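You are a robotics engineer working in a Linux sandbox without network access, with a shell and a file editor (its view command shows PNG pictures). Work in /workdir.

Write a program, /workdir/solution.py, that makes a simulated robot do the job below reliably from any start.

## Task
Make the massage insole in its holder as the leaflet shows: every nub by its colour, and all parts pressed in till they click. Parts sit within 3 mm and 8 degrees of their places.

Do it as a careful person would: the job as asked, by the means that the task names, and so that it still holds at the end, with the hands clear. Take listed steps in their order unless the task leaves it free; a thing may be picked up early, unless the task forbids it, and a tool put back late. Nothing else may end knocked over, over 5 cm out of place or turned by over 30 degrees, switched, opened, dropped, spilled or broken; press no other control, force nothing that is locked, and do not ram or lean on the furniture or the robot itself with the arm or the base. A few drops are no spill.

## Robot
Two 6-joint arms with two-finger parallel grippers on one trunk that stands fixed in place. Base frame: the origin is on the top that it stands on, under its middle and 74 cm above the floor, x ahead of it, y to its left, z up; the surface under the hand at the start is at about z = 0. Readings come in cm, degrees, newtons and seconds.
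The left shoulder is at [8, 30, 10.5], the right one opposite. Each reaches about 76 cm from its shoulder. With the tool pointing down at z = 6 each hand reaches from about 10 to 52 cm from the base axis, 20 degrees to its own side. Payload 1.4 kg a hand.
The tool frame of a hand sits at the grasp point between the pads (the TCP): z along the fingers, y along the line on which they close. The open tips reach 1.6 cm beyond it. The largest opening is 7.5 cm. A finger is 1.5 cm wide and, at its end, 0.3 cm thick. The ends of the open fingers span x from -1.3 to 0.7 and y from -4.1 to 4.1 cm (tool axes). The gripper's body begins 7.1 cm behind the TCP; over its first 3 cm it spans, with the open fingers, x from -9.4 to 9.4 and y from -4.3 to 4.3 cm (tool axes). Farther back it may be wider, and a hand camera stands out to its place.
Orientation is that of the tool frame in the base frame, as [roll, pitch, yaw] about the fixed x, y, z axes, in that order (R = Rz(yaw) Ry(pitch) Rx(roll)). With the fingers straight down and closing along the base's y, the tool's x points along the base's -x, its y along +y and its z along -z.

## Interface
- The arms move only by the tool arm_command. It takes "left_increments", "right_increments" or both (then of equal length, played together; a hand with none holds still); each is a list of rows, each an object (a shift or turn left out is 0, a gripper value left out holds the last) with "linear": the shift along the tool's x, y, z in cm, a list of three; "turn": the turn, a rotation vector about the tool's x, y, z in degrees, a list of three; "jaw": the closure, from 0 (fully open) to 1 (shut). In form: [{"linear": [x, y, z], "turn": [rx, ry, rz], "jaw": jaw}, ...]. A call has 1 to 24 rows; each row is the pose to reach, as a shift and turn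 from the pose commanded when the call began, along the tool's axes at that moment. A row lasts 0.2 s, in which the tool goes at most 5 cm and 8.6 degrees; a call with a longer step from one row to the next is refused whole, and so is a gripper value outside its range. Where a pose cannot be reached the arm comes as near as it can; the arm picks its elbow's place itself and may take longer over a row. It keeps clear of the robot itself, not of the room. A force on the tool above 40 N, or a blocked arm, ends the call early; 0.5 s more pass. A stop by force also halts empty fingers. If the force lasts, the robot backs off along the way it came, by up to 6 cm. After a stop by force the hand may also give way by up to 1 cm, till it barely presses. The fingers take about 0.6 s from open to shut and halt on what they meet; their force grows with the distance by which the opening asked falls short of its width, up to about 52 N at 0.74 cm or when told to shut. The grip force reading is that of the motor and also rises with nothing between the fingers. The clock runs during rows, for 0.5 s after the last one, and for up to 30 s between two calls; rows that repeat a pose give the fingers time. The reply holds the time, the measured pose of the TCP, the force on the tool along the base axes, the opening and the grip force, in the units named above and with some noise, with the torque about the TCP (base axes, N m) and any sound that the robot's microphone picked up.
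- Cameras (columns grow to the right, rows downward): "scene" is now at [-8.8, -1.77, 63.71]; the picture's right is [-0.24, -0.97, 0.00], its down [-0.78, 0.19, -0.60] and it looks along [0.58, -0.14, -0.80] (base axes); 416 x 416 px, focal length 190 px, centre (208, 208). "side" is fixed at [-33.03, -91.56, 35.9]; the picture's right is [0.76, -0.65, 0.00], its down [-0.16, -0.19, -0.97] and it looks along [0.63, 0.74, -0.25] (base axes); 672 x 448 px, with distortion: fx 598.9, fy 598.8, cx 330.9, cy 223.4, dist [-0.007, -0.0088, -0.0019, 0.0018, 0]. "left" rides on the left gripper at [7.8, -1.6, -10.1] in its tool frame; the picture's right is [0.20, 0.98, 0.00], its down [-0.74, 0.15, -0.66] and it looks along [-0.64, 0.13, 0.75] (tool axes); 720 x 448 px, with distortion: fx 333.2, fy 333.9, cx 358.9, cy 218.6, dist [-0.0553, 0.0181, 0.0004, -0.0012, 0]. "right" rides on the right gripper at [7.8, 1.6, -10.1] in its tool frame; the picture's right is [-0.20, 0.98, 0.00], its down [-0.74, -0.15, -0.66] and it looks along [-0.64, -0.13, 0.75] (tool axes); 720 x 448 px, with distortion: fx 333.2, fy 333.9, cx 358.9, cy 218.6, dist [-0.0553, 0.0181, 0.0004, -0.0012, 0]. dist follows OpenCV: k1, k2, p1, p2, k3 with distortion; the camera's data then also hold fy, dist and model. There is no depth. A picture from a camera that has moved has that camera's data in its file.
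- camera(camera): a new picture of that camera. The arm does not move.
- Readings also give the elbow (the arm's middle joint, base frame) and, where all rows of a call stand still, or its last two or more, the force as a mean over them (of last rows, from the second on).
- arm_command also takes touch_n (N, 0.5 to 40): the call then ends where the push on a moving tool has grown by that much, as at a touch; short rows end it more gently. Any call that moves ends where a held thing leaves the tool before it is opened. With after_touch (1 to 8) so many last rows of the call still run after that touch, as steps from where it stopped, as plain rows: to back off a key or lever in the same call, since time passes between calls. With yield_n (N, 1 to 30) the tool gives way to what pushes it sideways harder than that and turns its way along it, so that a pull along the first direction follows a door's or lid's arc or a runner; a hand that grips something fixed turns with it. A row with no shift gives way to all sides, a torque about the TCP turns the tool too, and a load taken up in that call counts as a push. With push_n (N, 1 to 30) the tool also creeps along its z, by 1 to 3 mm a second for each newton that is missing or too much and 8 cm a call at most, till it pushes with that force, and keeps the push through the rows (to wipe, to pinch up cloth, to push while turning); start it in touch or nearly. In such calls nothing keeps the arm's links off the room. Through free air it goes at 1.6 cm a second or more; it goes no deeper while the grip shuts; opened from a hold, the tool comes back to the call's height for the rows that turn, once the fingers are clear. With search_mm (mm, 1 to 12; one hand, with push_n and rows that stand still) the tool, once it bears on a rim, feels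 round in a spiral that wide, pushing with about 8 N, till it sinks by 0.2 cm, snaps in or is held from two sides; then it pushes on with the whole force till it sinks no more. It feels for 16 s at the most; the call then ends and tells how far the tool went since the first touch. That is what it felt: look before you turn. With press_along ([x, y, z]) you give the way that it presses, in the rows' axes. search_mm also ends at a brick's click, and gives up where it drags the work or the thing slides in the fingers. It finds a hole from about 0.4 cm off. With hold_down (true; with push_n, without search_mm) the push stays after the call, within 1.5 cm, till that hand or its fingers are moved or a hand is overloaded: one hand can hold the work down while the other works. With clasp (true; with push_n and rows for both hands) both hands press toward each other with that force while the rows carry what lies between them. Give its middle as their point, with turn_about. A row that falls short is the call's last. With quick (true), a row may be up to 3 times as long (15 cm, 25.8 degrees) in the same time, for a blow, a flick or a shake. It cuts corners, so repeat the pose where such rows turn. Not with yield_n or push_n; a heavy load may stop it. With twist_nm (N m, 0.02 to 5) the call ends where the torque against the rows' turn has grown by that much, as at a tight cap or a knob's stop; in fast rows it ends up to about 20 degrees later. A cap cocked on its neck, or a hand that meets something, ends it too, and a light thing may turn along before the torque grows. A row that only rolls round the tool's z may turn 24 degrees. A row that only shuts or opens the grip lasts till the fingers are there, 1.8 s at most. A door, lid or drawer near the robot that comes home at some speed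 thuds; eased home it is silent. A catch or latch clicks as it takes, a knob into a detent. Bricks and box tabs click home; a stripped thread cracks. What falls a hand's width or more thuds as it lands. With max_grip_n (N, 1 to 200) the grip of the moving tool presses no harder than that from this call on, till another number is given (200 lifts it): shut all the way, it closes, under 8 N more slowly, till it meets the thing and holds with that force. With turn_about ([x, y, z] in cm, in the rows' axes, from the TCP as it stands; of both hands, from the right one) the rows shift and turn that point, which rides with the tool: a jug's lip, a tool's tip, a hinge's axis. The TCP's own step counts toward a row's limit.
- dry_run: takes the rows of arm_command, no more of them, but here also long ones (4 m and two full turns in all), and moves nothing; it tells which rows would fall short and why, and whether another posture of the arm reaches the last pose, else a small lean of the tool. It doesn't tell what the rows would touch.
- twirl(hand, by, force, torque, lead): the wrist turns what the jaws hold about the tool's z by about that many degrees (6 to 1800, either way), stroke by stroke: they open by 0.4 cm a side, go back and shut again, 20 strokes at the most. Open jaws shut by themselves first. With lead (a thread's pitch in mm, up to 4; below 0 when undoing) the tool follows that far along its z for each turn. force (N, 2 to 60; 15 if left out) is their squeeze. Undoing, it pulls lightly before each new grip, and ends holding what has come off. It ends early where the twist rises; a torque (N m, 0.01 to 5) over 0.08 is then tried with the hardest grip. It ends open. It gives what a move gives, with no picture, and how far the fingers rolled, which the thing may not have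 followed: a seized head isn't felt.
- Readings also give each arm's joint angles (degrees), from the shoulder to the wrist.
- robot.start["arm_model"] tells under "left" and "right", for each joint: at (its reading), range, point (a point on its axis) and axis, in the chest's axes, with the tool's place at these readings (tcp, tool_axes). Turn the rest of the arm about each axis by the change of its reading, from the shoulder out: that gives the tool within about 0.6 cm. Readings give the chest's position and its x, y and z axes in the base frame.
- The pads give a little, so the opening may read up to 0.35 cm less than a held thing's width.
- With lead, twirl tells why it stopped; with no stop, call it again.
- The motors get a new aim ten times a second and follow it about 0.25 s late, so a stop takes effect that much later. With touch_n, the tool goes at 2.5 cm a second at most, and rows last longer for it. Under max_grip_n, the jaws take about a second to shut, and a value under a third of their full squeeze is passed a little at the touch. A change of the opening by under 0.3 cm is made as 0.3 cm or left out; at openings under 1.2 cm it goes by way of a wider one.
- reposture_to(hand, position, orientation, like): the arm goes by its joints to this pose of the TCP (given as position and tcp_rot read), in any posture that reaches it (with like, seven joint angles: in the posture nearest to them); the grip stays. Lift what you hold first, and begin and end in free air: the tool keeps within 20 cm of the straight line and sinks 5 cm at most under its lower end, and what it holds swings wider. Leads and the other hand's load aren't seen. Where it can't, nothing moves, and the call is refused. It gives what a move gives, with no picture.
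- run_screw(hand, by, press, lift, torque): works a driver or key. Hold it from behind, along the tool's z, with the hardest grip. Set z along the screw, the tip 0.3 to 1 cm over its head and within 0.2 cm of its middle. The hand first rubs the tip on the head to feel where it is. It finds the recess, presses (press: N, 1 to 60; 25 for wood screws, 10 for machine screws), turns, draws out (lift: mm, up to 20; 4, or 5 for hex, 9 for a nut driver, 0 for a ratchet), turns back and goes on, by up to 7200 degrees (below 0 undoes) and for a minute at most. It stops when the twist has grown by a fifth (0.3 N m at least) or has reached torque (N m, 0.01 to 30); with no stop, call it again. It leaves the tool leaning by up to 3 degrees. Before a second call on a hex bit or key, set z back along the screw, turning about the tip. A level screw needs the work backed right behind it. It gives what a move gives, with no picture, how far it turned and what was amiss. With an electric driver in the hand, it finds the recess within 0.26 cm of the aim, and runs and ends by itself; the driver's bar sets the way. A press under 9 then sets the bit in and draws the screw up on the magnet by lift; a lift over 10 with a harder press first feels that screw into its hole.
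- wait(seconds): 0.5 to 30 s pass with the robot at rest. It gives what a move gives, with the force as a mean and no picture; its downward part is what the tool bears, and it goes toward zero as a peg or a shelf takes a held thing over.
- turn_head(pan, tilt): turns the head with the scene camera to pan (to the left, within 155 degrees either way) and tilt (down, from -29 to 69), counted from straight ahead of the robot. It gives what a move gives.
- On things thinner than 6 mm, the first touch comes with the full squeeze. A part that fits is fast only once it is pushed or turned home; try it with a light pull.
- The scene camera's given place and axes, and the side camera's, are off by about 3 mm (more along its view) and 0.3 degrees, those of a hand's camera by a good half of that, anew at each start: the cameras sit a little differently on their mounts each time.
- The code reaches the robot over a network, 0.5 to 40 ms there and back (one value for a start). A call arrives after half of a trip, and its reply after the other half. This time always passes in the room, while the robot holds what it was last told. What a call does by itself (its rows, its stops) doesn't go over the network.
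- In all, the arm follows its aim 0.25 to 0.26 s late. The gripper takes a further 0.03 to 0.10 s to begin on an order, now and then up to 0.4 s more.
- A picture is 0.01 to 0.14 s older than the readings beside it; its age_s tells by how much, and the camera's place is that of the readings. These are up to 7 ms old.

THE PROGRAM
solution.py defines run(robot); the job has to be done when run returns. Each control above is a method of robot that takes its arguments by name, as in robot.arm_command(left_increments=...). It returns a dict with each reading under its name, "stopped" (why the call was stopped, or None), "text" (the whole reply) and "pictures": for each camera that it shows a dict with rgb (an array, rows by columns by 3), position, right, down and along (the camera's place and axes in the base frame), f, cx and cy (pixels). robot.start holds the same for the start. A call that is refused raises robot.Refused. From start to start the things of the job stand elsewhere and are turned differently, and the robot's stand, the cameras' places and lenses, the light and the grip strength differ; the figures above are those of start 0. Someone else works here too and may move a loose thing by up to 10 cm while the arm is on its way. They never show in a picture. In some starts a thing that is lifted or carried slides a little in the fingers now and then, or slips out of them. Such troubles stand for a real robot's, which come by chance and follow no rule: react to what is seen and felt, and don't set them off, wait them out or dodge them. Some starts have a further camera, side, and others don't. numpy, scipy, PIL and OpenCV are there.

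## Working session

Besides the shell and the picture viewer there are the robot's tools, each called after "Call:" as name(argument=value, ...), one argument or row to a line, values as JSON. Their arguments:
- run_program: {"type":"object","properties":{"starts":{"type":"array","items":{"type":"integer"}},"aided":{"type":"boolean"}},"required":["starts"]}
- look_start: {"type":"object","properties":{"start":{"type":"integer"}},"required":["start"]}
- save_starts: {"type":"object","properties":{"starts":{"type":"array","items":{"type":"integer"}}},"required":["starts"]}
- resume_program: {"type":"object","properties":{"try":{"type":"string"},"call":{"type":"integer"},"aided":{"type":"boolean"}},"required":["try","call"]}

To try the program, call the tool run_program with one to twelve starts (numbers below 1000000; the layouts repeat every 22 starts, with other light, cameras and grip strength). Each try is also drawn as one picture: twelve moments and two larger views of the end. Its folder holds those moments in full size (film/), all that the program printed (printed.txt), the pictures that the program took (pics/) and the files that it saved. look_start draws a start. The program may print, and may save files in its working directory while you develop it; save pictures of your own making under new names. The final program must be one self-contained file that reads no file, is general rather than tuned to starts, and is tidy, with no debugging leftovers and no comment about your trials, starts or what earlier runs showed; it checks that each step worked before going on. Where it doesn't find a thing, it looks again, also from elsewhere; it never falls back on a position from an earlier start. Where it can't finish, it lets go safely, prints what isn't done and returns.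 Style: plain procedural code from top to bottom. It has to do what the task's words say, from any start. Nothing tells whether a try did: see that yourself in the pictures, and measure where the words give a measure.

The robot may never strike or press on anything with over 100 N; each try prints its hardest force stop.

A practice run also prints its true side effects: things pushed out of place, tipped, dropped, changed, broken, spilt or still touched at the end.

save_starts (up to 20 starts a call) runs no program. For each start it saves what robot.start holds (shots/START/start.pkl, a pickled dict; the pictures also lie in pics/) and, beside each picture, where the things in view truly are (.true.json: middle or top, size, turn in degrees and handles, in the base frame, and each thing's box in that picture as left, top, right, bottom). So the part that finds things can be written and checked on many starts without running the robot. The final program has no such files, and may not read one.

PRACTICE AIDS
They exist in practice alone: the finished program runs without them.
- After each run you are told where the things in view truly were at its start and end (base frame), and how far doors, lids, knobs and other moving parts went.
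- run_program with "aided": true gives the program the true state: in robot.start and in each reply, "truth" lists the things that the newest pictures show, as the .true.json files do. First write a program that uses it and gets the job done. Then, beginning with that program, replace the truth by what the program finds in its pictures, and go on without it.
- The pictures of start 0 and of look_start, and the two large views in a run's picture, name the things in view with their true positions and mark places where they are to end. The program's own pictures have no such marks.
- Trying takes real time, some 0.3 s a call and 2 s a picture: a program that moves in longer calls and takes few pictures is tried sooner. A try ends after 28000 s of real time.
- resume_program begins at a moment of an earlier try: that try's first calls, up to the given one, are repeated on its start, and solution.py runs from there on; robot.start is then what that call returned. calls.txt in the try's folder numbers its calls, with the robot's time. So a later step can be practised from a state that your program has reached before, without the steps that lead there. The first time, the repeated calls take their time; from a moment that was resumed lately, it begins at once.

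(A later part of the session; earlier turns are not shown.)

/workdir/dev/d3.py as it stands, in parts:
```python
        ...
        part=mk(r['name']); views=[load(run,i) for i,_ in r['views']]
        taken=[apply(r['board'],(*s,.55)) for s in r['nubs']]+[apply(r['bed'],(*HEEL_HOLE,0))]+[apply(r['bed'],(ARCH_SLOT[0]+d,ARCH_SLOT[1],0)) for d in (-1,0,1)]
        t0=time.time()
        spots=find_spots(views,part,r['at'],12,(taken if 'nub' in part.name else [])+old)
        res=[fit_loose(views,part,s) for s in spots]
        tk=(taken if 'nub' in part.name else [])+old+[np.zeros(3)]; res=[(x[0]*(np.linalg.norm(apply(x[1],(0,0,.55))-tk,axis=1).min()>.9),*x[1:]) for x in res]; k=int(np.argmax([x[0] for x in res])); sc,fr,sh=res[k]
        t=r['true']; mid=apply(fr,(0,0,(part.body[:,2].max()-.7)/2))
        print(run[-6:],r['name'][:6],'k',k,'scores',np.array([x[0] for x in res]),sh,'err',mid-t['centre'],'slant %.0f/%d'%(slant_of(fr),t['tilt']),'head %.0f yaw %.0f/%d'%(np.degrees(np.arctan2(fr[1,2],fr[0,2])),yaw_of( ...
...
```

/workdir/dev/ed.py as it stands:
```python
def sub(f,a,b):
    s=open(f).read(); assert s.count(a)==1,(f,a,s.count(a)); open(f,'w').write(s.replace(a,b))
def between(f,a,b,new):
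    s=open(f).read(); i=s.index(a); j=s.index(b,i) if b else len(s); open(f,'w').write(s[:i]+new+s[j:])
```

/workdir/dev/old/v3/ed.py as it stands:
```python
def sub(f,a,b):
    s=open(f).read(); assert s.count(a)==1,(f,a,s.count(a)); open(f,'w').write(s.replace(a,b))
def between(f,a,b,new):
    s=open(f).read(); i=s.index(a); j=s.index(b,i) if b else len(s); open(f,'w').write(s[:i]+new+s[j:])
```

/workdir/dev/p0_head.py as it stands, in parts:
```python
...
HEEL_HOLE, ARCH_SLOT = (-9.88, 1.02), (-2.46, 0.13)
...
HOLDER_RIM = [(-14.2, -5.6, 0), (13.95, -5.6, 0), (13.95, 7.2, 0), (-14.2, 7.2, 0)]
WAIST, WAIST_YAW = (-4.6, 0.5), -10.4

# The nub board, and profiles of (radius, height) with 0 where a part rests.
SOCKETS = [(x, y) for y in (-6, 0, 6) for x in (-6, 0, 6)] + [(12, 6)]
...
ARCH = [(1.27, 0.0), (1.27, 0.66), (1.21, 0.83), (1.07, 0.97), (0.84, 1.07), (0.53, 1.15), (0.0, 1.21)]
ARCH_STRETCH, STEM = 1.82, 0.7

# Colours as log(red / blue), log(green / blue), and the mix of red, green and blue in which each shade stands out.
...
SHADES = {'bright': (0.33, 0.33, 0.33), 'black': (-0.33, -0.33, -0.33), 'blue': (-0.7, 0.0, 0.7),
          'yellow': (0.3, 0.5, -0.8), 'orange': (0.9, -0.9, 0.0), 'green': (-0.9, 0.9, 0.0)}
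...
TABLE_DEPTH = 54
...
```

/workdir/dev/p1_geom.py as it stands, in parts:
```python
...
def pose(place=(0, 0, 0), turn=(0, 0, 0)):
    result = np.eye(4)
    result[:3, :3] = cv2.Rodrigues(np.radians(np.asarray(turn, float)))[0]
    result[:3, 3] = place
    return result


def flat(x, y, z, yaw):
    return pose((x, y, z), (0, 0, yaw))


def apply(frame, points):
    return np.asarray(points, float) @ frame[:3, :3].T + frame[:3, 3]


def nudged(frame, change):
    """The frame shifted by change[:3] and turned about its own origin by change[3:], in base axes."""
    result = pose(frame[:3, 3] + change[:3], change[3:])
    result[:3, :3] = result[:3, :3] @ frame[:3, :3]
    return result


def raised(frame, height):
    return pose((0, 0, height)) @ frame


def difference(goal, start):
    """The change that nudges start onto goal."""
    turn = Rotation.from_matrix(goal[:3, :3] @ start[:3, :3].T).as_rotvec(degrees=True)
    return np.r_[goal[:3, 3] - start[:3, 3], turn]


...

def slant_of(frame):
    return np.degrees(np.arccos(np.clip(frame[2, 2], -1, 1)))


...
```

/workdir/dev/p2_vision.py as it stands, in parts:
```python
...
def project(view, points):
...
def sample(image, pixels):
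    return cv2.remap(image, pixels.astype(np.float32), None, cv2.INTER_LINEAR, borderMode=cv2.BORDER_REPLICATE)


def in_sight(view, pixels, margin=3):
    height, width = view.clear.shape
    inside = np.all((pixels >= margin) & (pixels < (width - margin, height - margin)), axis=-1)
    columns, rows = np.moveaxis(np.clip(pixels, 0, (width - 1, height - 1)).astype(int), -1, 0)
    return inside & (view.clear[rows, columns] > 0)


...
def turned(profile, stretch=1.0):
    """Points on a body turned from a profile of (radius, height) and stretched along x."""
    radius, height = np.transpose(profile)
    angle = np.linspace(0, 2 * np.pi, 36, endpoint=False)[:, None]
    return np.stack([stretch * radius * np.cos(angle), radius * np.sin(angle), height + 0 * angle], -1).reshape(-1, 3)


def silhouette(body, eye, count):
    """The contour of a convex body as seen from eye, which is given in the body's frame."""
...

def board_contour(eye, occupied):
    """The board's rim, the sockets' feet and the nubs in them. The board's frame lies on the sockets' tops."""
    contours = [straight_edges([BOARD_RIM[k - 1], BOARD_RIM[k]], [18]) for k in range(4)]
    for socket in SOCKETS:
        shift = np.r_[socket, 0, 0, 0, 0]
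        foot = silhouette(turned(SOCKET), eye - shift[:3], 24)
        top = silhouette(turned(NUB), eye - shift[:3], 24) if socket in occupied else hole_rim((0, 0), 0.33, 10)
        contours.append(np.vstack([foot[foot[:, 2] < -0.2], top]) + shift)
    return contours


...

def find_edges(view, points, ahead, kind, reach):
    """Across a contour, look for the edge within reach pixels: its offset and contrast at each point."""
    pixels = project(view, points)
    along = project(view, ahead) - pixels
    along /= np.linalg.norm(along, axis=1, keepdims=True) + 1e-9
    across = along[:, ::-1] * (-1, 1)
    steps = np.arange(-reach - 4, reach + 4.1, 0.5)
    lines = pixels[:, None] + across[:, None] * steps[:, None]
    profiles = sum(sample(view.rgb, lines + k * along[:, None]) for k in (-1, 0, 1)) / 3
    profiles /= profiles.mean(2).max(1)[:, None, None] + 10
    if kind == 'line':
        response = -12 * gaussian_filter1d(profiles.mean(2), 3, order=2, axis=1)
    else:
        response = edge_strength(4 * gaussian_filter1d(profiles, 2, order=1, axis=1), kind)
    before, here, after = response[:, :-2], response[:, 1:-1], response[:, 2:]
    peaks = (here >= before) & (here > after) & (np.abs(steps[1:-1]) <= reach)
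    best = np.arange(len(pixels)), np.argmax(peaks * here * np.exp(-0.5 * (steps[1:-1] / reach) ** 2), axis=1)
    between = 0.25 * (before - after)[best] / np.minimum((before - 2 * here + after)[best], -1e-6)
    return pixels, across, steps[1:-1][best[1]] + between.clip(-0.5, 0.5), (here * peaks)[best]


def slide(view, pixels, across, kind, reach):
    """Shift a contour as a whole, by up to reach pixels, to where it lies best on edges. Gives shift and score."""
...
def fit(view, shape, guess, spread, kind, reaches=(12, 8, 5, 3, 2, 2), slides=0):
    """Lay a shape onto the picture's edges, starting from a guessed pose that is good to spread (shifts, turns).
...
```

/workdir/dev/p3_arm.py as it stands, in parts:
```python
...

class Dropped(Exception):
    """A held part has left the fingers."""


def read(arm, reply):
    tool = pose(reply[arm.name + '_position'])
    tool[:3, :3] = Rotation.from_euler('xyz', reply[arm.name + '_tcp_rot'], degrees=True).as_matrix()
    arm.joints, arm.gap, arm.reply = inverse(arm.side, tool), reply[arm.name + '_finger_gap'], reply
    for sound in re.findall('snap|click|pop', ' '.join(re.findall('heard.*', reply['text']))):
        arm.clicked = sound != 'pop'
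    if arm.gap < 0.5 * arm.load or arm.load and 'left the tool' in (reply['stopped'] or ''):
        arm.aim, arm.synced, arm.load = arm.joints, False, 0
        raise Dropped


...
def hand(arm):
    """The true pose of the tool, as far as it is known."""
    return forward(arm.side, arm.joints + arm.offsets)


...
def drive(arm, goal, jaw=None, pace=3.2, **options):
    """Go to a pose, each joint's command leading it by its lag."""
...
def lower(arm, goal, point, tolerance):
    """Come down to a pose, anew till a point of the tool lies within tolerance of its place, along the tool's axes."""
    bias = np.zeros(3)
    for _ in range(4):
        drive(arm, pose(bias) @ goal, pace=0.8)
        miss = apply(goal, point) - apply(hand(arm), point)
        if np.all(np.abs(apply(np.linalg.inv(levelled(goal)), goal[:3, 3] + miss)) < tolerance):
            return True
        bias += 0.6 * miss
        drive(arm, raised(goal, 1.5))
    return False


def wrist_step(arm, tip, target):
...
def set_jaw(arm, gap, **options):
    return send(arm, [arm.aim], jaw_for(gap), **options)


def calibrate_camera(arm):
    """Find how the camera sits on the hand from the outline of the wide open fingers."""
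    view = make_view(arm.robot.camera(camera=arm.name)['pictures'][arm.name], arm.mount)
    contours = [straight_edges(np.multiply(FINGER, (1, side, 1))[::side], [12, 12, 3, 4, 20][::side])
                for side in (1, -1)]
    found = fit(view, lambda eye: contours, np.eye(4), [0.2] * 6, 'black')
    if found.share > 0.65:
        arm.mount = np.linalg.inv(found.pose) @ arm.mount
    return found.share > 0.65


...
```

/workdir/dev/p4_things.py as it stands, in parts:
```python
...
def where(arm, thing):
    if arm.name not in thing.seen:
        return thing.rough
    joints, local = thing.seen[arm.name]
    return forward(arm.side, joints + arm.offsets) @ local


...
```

View /workdir/tmp/a.png

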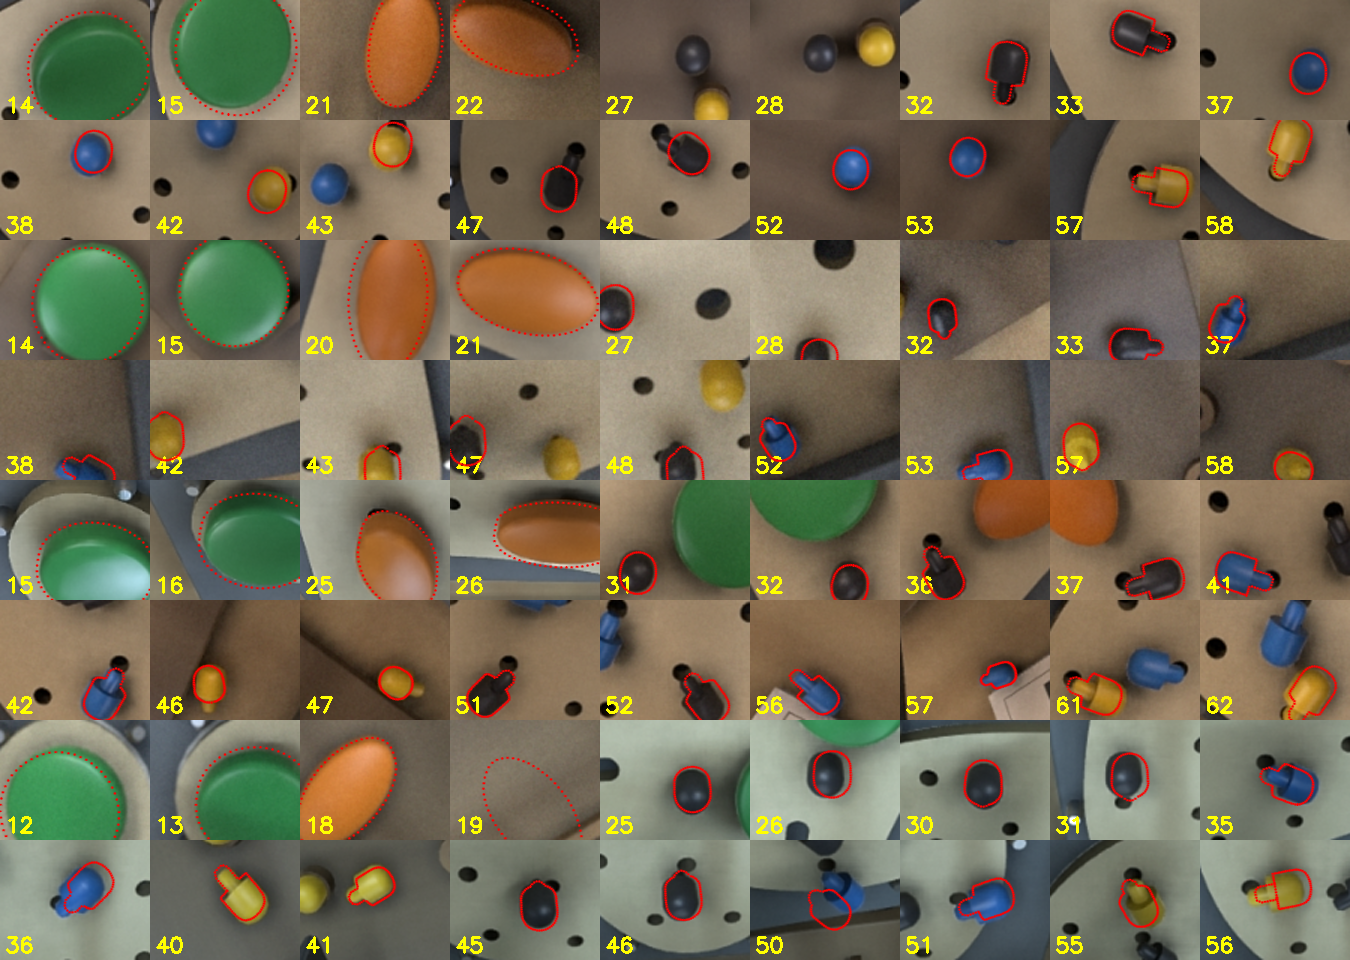

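```bash
cd /workdir/dev; rm -rf old/v3/old; cat > loose.py <<'E'

def part_contour(part, eye):
    """The silhouettes of a part's head and stem, without what each covers of the other."""
    head, stem = silhouette(part.body, eye, 60), silhouette(part.stem, eye, 32)

    def beside(rows, other):
        outward = np.cross(other[:, :3] - eye, other[:, 3:])
        return rows[np.max((rows[:, :3] - eye) @ outward.T, axis=1) > 0]

    return [np.vstack([beside(head, stem), beside(stem, head)])]


def find_spots(views, part, centre, radius, known):
    """Places round centre where the views agree on a patch of a part's colour and size, the likeliest first."""
    steps = np.arange(-radius, radius, 0.25)
    places = np.stack(np.meshgrid(centre[0] + steps, centre[1] + steps, np.arange(0.6, 4.3, 0.4)), -1)
    places = places.reshape(len(steps), -1, 3)
    ring, scores = turned([(1, 0)])[::3, :2], 1.0 * (places[..., 0] < TABLE_DEPTH)
    for view in views:
        tint, pixels = view.soft @ np.float32(SHADES[part.colour]), project(view, places)
        scale = view.focal / ((places - view.camera[:3, 3]) @ view.camera[:3, 2]).clip(1)[..., None]
        inner, outer = (np.array([sample(tint, pixels + size * scale * point) for point in ring])
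                        for size in (0.65 * part.half_size[1], 1.35 * part.half_size[0]))
        contrast = np.mean(np.tanh((np.minimum(inner, inner.mean(0)) - outer) / 0.25).clip(0), 0)
        scores *= np.where(in_sight(view, pixels), contrast, 0.25)
    spots = []
    for _ in range(5):
        for place in known + spots:
            scores[np.linalg.norm((places - place)[..., :2], axis=-1) < 0.4 + part.half_size[1]] = 0
        spots.append(places.reshape(-1, 3)[scores.argmax()])
    return spots


def evidence(views, part, frame, reach):
    """How much of a part's contour at a pose the views bear out, less what they miss."""
    total = 0
    for view in views:
        rows = part_contour(part, apply(np.linalg.inv(frame), view.camera[:3, 3]))[0]
        pixels, across = normals(view, apply(frame, rows[:, :3]), apply(frame, rows[:, :3] + 0.05 * rows[:, 3:]))
        if in_sight(view, pixels).mean() > 0.7:
            total += max(slide(view, pixels, across, part.colour, reach)[1] - 0.4, 0) * len(rows) / 60
    return total / len(views)


def fit_loose(views, part, middle, slant):
    """The pose of a part whose head is about at middle, and whose axis is about at that slant."""
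    frame = max([flat(*middle, yaw) @ pose(turn=(0, slant, 0)) @ pose((0, 0, -MIDDLE)) for yaw in range(0, 360, 15)],
                key=lambda seed: evidence(views, part, seed, 8))
    noise = np.diag(np.square([0.1, 0.1, 0.1, 1, 1, 1]))
    for reaches, turn in (((14, 8, 5, 3), 10), ((6, 4, 2, 2), 5)):
        fits = [fit(view, lambda eye: part_contour(part, eye), frame, [0.4] * 3 + [turn] * 3, part.colour, reaches)
                for view in views]
        weights = [np.linalg.inv(found.covariance + noise) * (found.share ** 2 + 0.001) for found in fits]
        change = sum(weight @ difference(found.pose, frame) for weight, found in zip(weights, fits))
        frame = nudged(frame, np.linalg.solve(sum(weights), change))
    return frame


def normals(view, points, ahead):
    """The pixels of a contour, and the outward direction at each."""
    pixels = project(view, points)
    along = project(view, ahead) - pixels
    return pixels, along[:, ::-1] * (-1, 1) / (np.linalg.norm(along, axis=1, keepdims=True) + 1e-9)
MIDDLE = 0.55
E
python3 - <<'E'
from ed import *
between('d3.py',"        res=[fit_loose","        t=r['true']","""        fr_=[fit_loose(views,part,s,sl) for s in spots for sl in ((0,90) if 'nub' in part.name else (0,))]
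        tk=(taken if 'nub' in part.name else [])+old+[np.zeros(3)]
        res=[(evidence(views,part,f,4)*(np.linalg.norm((apply(f,(0,0,.55))-tk)[:,:2],axis=1).min()>.8),f,'') for f in fr_]; k=int(np.argmax([x[0] for x in res])); sc,fr,sh=res[k]
""")
sub('d3.py',"+[apply(r['bed'],(ARCH_SLOT[0]+d,ARCH_SLOT[1],0)) for d in (-1,0,1)]","")
E
sed -n 14,24p d3.py; for k in 0 1 2 3; do OMP_NUM_THREADS=1 python3 d3.py $k > /tmp/d3_$k.txt & done; wait; cat /tmp/d3_?.txt
```

```text
        part=mk(r['name']); views=[load(run,i) for i,_ in r['views']]
        taken=[apply(r['board'],(*s,.55)) for s in r['nubs']]+[apply(r['bed'],(*HEEL_HOLE,0))]
        t0=time.time()
        spots=find_spots(views,part,r['at'],12,(taken if 'nub' in part.name else [])+old)
        fr_=[fit_loose(views,part,s,sl) for s in spots for sl in ((0,90) if 'nub' in part.name else (0,))]
        tk=(taken if 'nub' in part.name else [])+old+[np.zeros(3)]
        res=[(evidence(views,part,f,4)*(np.linalg.norm((apply(f,(0,0,.55))-tk)[:,:2],axis=1).min()>.8),f,'') for f in fr_]; k=int(np.argmax([x[0] for x in res])); sc,fr,sh=res[k]
        t=r['true']; mid=apply(fr,(0,0,(part.body[:,2].max()-.7)/2))
        print(run[-6:],r['name'][:6],'k',k,'scores',np.array([x[0] for x in res]),sh,'err',mid-t['centre'],'slant %.0f/%d'%(slant_of(fr),t['tilt']),'head %.0f yaw %.0f/%d'%(np.degrees(np.arctan2(fr[1,2],fr[0,2])),yaw_of(fr),t['yaw']),'z %.2f'%apply(fr,(0,0,.55))[2],'%.1fs'%(time.time()-t0))
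        old.append(apply(fr,(0,0,.55)) if np.linalg.norm(mid-t['centre'])<1 else np.array(t['centre']))
        for v,(i,_) in list(zip(views,r['views']))[1:]:
start0 heel c k 0 scores [0.49 0.   0.   0.   0.08]  err [-0.21  0.37  0.07] slant 21/20 head 96 yaw -42/-88 z 4.09 7.8s
start0 arch s k 0 scores [0.25 0.13 0.2  0.19 0.  ]  err [-0.71  0.94 -0.03] slant 0/0 head 76 yaw -0/-92 z 2.16 7.4s
start0 black  k 9 scores [0.24 0.23 0.29 0.3  0.1  0.14 0.22 0.21 0.16 0.32]  err [-0.01  0.67  0.98] slant 83/0 head -162 yaw -147/-71 z 2.92 15.8s
start0 black  k 3 scores [0.12 0.14 0.47 0.56 0.26 0.32 0.12 0.1  0.09 0.15]  err [-0.53  0.92  0.04] slant 92/90 head -137 yaw 92/-50 z 3.42 15.5s
start0 blue n k 0 scores [0.54 0.3  0.   0.   0.   0.   0.   0.   0.   0.  ]  err [-0.53  1.05 -0.22] slant 1/0 head -124 yaw 1/-41 z 3.28 15.9s
start0 yellow k 0 scores [0.49 0.24 0.   0.   0.   0.   0.   0.   0.   0.  ]  err [-0.9   1.08 -0.16] slant 2/0 head -70 yaw -75/19 z 3.94 14.1s
start0 black  k 1 scores [0.51 0.55 0.19 0.17 0.17 0.25 0.21 0.14 0.12 0.19]  err [-0.79  0.83 -0.08] slant 89/90 head 29 yaw -5/-61 z 3.33 14.7s
start0 blue n k 0 scores [0.56 0.41 0.08 0.1  0.   0.   0.   0.   0.   0.  ]  err [-0.71  0.72  0.01] slant 1/0 head 143 yaw 75/-73 z 2.21 14.1s
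start0 yellow k 1 scores [0.33 0.54 0.34 0.19 0.34 0.31 0.33 0.16 0.17 0.16]  err [-0.62  0.99 -0.21] slant 88/90 head 124 yaw 79/-145 z 3.20 14.2s
start3 heel c k 0 scores [0.47 0.   0.   0.   0.  ]  err [-0.1   0.5  -0.04] slant 7/2 head -108 yaw -169/-86 z 2.11 5.8s
start3 arch s k 0 scores [0.27 0.26 0.11 0.04 0.  ]  err [-0.04  0.34  0.16] slant 3/0 head 81 yaw -1/-90 z 4.25 8.1s
start3 black  k 0 scores [0.51 0.38 0.01 0.05 0.01 0.03 0.04 0.06 0.   0.01]  err [2.07 0.07 0.06] slant 2/0 head -72 yaw 30/-14 z 3.56 15.7s
start3 black  k 1 scores [0.33 0.44 0.25 0.   0.31 0.43 0.19 0.4  0.13 0.09]  err [ 1.71 -0.2   0.18] slant 89/90 head -123 yaw -128/-33 z 1.69 16.9s
start3 blue n k 1 scores [0.49 0.6  0.45 0.47 0.   0.   0.   0.   0.   0.  ]  err [ 1.97  0.04 -0.14] slant 94/90 head 48 yaw -99/-42 z 0.44 15.6s
start3 yellow k 0 scores [0.51 0.37 0.   0.01 0.   0.01 0.   0.   0.   0.02]  err [ 2.12  0.22 -0.16] slant 2/0 head -85 yaw 151/-163 z 3.94 15.3s
start3 black  k 0 scores [0.53 0.36 0.11 0.09 0.14 0.16 0.   0.1  0.11 0.14]  err [ 2.08  0.13 -0.01] slant 1/0 head -33 yaw 162/-92 z 4.09 14.1s
start3 blue n k 1 scores [0.45 0.62 0.33 0.42 0.13 0.13 0.44 0.61 0.33 0.41]  err [ 2.17 -0.07 -0.19] slant 97/90 head 87 yaw -84/1 z 0.37 15.3s
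start3 yellow k 0 scores [0.53 0.47 0.   0.   0.   0.   0.   0.   0.   0.  ]  err [ 1.68 -0.24  0.21] slant 20/152 head 83 yaw 27/36 z 2.29 14.1s
start7 heel c k 0 scores [0.46 0.17 0.   0.   0.  ]  err [1.2  0.26 0.18] slant 0/0 head 146 yaw -31/-92 z 4.23 8.0s
start7 arch s k 0 scores [0.33 0.32 0.33 0.09 0.32]  err [ 1.25  0.49 -0.04] slant 0/0 head 115 yaw -179/-89 z 4.06 7.7s
start7 black  k 0 scores [0.53 0.35 0.52 0.26 0.01 0.05 0.   0.02 0.   0.01]  err [ 1.61  0.09 -0.07] slant 0/0 head -86 yaw 148/3 z 3.43 15.4s
start7 black  k 1 scores [0.42 0.52 0.   0.12 0.11 0.16 0.06 0.03 0.06 0.04]  err [ 1.62  0.06 -0.1 ] slant 90/90 head 74 yaw -171/-16 z 3.30 15.8s
start7 blue n k 1 scores [0.42 0.63 0.   0.   0.06 0.06 0.   0.   0.   0.  ]  err [ 1.56  0.1  -0.15] slant 93/90 head -61 yaw 155/27 z 3.24 16.4s
start7 yellow k 1 scores [0.44 0.5  0.   0.   0.42 0.49 0.   0.01 0.   0.  ]  err [ 1.64 -0.06 -0.42] slant 89/90 head -157 yaw -93/-66 z 0.19 14.5s
start7 black  k 1 scores [0.51 0.61 0.34 0.44 0.23 0.21 0.   0.1  0.17 0.2 ]  err [ 1.68  0.03 -0.11] slant 90/90 head 0 yaw 83/-89 z 3.29 14.8s
start7 blue n k 5 scores [0.46 0.62 0.28 0.44 0.47 0.66 0.13 0.11 0.12 0.11]  err [ 1.71 -0.14 -0.3 ] slant 88/90 head 73 yaw 107/161 z 0.31 15.2s
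start7 yellow k 1 scores [0.37 0.55 0.17 0.31 0.   0.3  0.26 0.31 0.37 0.54]  err [ 1.6   0.03 -0.23] slant 90/90 head 107 yaw 6/19 z 3.16 13.6s
start9 heel c k 0 scores [0.47 0.   0.12 0.   0.  ]  err [ 1.06 -0.55  0.06] slant 18/18 head -90 yaw -175/-96 z 3.98 7.9s
start9 arch s k 0 scores [0.15 0.14 0.   0.   0.  ]  err [ 1.1  -0.52  0.12] slant 1/2 head -120 yaw 2/-88 z 2.31 6.6s
start9 black  k 2 scores [0.06 0.17 0.56 0.37 0.07 0.19 0.03 0.04 0.01 0.04]  err [-0.52  0.08  0.22] slant 1/0 head -125 yaw -16/-42 z 3.72 15.6s
start9 black  k 0 scores [0.53 0.42 0.06 0.14 0.02 0.08 0.   0.04 0.02 0.02]  err [-0.26  0.08 -0.05] slant 0/0 head -64 yaw 46/-76 z 4.05 14.8s
start9 blue n k 1 scores [0.44 0.59 0.45 0.58 0.   0.   0.   0.   0.   0.  ]  err [-0.32  0.34 -0.21] slant 92/90 head 140 yaw -93/-128 z 3.18 16.3s
start9 yellow k 3 scores [0.   0.   0.38 0.61 0.   0.51 0.39 0.61 0.   0.  ]  err [-0.53 -0.11 -0.12] slant 91/90 head 108 yaw -43/19 z 1.37 14.7s
start9 black  k 0 scores [0.52 0.38 0.12 0.13 0.01 0.04 0.16 0.18 0.   0.06]  err [-0.36  0.24 -0.01] slant 0/0 head -37 yaw 107/-15 z 4.09 14.4s
start9 blue n k 3 scores [0.27 0.4  0.26 0.41 0.14 0.22 0.   0.   0.   0.  ]  err [-0.05  0.31  0.02] slant 91/90 head 114 yaw -134/26 z 3.42 14.7s
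start9 yellow k 1 scores [0.41 0.56 0.   0.   0.   0.   0.41 0.34 0.39 0.39]  err [-0.34  0.22 -0.12] slant 91/90 head 97 yaw -73/9 z 3.27 16.0s
```

```bash
cd /workdir/dev; python3 - <<'E'
from ed import *
# ---- head
sub('p0_head.py',"""ARCH_STRETCH, STEM = 1.82, 0.7
""","""NUB_STEM, HEEL_STEM, ARCH_STEM = [(0.27, 0), (0.27, -0.55), (0.17, -0.7)], [(0.58, 0), (0.58, -0.7)], [(0.38, 0), (0.38, -0.7)]
ARCH_STRETCH, STEM, MIDDLE = 1.82, 0.7, 0.55
""")
sub('p0_head.py',"""WAIST, WAIST_YAW = (-4.6, 0.5), -10.4
""","""WAIST, WAIST_YAW = (-4.6, 0.5), -10.4
LEDGES = [(-3.0, 5.4, -0.2), (-6.5, -4.25, -0.2)]  # where a nub can lie on the holder, beside the footbed
""")
# ---- geometry
sub('p1_geom.py',"""def slant_of(frame):""","""def heading_of(frame):
    \"\"\"Which way the stem of a part points that lies on its side.\"\"\"
    return np.degrees(np.arctan2(-frame[1, 2], -frame[0, 2]))


def slant_of(frame):""")
# ---- vision
src=open('loose.py').read()
pc=src[src.index('def part_contour'):src.index('def find_spots')]
rest=src[src.index('def find_spots'):src.index('def normals')]
nm=src[src.index('def normals'):src.index('MIDDLE = 0.55')]
sub('p2_vision.py',"def board_contour(eye, occupied):",pc+"def board_contour(eye, occupied):")
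between('p2_vision.py',"def find_edges(","    steps = np.arange(-reach - 4",nm+'''

def find_edges(view, points, ahead, kind, reach):
    """Across a contour, look for the edge within reach pixels: its offset and contrast at each point."""
    pixels, across = normals(view, points, ahead)
    along = across[:, ::-1] * (1, -1)
''')
open('p2_vision.py','a').write('\n\n'+rest.rstrip()+'\n')
# ---- arm
sub('p3_arm.py','''class Dropped(Exception):
    """A held part has left the fingers."""''','''class Lost(Exception):
    """A part is neither in the fingers nor where it was. The argument is a place near which it may lie."""''')
sub('p3_arm.py',"raise Dropped","raise Lost(hand(arm)[:3, 3])")
sub('p3_arm.py',"""        bias += 0.6 * miss
        drive(arm, raised(goal, 1.5))
    return False""","""        bias += 0.6 * miss
        drive(arm, raised(goal, 1.5))
        if miss[2] < -0.7:
            break
    return False""")
sub('p3_arm.py',"""def calibrate_camera(arm):""",'''def let_go(arm, widening=0.8):
    arm.load = 0
    set_jaw(arm, arm.gap + widening)
    drive(arm, raised(hand(arm), 3), pace=1.0)


def calibrate_camera(arm):''')
E
sed -n '/^def find_edges/,/^def slide/p' p2_vision.py | head -12
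```

```text
def find_edges(view, points, ahead, kind, reach):
    """Across a contour, look for the edge within reach pixels: its offset and contrast at each point."""
    pixels, across = normals(view, points, ahead)
    along = across[:, ::-1] * (1, -1)
    steps = np.arange(-reach - 4, reach + 4.1, 0.5)
    lines = pixels[:, None] + across[:, None] * steps[:, None]
    profiles = sum(sample(view.rgb, lines + k * along[:, None]) for k in (-1, 0, 1)) / 3
    profiles /= profiles.mean(2).max(1)[:, None, None] + 10
    if kind == 'line':
        response = -12 * gaussian_filter1d(profiles.mean(2), 3, order=2, axis=1)
    else:
        response = edge_strength(4 * gaussian_filter1d(profiles, 2, order=1, axis=1), kind)
```

```bash
cd /workdir/runs; python3 - <<'E'
import glob,re,collections,numpy as np
sh=collections.defaultdict(list); ms=collections.defaultdict(list)
for f in sorted(glob.glob('01[678]_*/log.txt')):
    L=open(f).read().split('\n')
    for i,l in enumerate(L):
        m=re.match(r'  fit (\d+) (black|blue|yellow|green|orange) n (\d+) share ([\d.]+) at \[\s*([-\d.]+)\s+([-\d.]+)\s+([-\d.]+)',l)
        if m and abs(float(m[5]))<3: sh[m[2]].append((float(m[4]),int(m[3])))
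        m=re.match(r'miss (\w+) \w+ (\d) \[(.*?)\] in tool \[(.*?)\]',l)
        if m and int(m[2])>0: ms[m[1]].append(list(map(float,m[3].split()))[:3])
for k,v in sh.items(): v=np.array(v); print(k,len(v),np.percentile(v[:,0],[0,2,5,25,50]),np.percentile(v[:,1],[0,5,50]))
for k,v in ms.items():
    v=np.array(v); print(k,len(v),np.histogram(v[:,2],np.arange(-.4,1.01,.1))[0])
E
grep -h "NOTE" 01[678]_*/log.txt | head -20; cat ../dev/sum.py
```

```text
black 209 [0.   0.1  0.17 0.65 1.  ] [ 0.  5. 16.]
green 70 [0.08   0.0876 0.388  0.93   0.99  ] [ 5.   17.25 41.  ]
orange 68 [0.23   0.2334 0.319  0.84   0.89  ] [10.  14.1 36. ]
blue 108 [0.65 0.71 0.75 0.99 1.  ] [11. 14. 18.]
yellow 113 [0.    0.    0.056 0.7   0.9  ] [ 0.  1. 16.]
black 150 [17  0  1  0 21 15  2  1  0 40 50  1  1  0]
heel 53 [ 0  0  0  0 25  3  0  0  1 15  9  0  0  0]
arch 54 [ 0  0  0  9 16  4  2  1  4 14  4  0  0  0]
blue 68 [ 0  0  0  0  4  5  0  0  1 26 28  3  1  0]
yellow 70 [ 0  0  0  1  7  4  4  0  0 22 24  5  2  1]
NOTE slid [-0.06  0.01 -0.22  0.05 -0.21 -0.17]
NOTE lost in hand
NOTE lost in hand
NOTE slid [-0.07 -0.02 -0.37 -0.16 -0.29  0.54]
NOTE slid [-0.19  0.04 -0.09  0.61 -0.18 -1.72]
NOTE slid [-0.18 -0.02 -0.15 -0.01  0.07  0.  ]
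NOTE slid [-0.03 -0.01 -0.22  0.06 -0.34  0.03]
NOTE lost in hand
NOTE slid [-0.16 -0.2  -0.19  1.82  2.46  3.48]
NOTE slid [-0.24  0.02 -0.13  0.88  0.21 -2.82]
NOTE lost in hand
NOTE slid [-0.21  0.01 -0.18 -0.07 -0.    0.47]
NOTE lost in hand
NOTE lost in hand
NOTE lost in hand
NOTE lost in hand
NOTE lost in hand
NOTE lost in hand
NOTE lost in hand
NOTE lost in hand
import sys,glob,re
for run in sorted(glob.glob(f'/workdir/runs/{sys.argv[1]}*'),key=lambda r:int(r.split('start')[1])):
    out=[]; t=0; looks=0; cur=None
    for l in open(run+'/log.txt'):
        m=re.match(r'  send t=(\S+)',l)
        if m: t=float(m[1])
        if l.startswith('LOOK'): looks+=1
        if l.startswith('INSTALL'): out.append('| '+l.split()[1][:4]+':')
        if l.startswith('plan'): out.append('p')
        if l.startswith('poise'): out.append('.')
        if l.startswith('miss'): out.append(re.search(r' (\d+) \[',l)[1])
        if l.startswith('bed miss'): out.append('b')
        if l.startswith('pressed'): out.append('+' if 'True' in l else '-')
        if l.startswith('on top'): out.append('T+' if 'True' in l else 'T-')
        if l.startswith('NOTE'): out.append('<'+l[5:].strip()+'>')
        if 'stopped' in l: out.append('<STOP>')
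        if 'heard' in l and not re.search(r'heard: snap\s*$',l): out.append('<'+l[l.index('heard'):].strip()[:30]+'>')
        if l.startswith('<run_path>') or re.match(r'\w*(Error|Refused)',l): out.append(' !! '+l.strip())
    print(run.split('/')[-1],'t=%.0f'%t,'looks',looks,''.join(out).replace('|',' |'))
```

```bash
cd /workdir/runs; python3 - <<'E'
import glob,re,collections,numpy as np
np.set_printoptions(precision=2,suppress=True)
for f in sorted(glob.glob('01[78]_*/log.txt')):
    if f[:11] in ('018_start18','018_start30','018_start31'): continue
    L=open(f).read().split('\n'); seq=[]
    for l in L+['INSTALL']:
        if l.startswith('INSTALL'):
            if len(seq)>3: print(f[:11],name,tilt,' '.join(seq))
            seq=[]
        m=re.match(r'plan.* tilt (\d+)',l)
        if m: tilt=m[1]
        m=re.match(r'miss (\w+) \w+ (\d) \[(.*?)\] in tool \[(.*?)\]',l)
        if m:
            name=m[1]; v=np.array(list(map(float,m[3].split()))[:3])
            seq.append('|' if m[2]=='0' else '(%d,%d;%d)'%tuple(np.round(v*100)))
E
```

```text
017_start10 heel 18 | (4,-15;5) (19,-26;6) (5,-14;7) (18,-47;7) (13,-10;6) | (-1,5;60)
017_start10 arch 27 | (0,12;-5) (10,9;-4) (5,-9;55)
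017_start15 black 0 | (-9,3;4) (-4,0;5) (6,-4;5) (11,-1;50)
017_start2/ black 18 | (28,2;14) (8,-18;14) (2,2;61)
017_start2/ blue 0 | (1,-20;17) (8,-21;13) (4,-1;68)
017_start7/ arch 30 | (5,12;0) (-4,-9;9) (21,-16;3) (8,-27;1) (27,-26;2) | (-3,-7;9) (-3,-18;2) (-9,-19;0) (16,-34;1) (14,-7;5) | (-8,-8;7) (14,-20;1) (-4,-19;0) (-7,-13;2) (-1,-25;-3) | (-1,-22;-1) (-5,-13;3) (6,-18;-1) (10,-4;-4) (-8,-9;-4)
017_start8/ black 0 | (30,7;6) (6,19;7) (3,4;60)
017_start8/ black 24 | (12,3;-51) (1,0;-35) (-20,-18;-38) (12,-9;-34) (-5,-1;-37) | (-2,-12;-39) (-16,-5;-38) (-4,-16;-37) (8,-1;-32) (6,42;-15) | (14,-8;-33) (-3,3;-35) (-2,-38;-39) (7,5;-31) (-22,-34;-39) | (-59,-78;24) (-31,-28;-38) (16,-10;-31) (3,4;-32) (5,-19;-39)
017_start9/ black 0 | (9,23;14) (10,8;23) (24,31;14) (-5,9;72)
018_start17 yellow 0 | | (-12,19;14) (-6,-2;67)
018_start19 black 0 | (-1,11;15) (4,0;15) (-1,-1;16) (7,-17;15) (23,10;68)
018_start19 yellow 0 | (-5,5;28) (-2,-3;29) (20,10;84)
018_start20 heel 21 | (15,-14;1) (12,-12;2) (10,15;2) (-12,-8;5) (0,0;59)
018_start21 heel 21 | (17,-14;4) (-1,-17;3) (-2,-12;5) (-1,-12;5) (13,-25;4) | (17,-32;3) (1,1;61)
```

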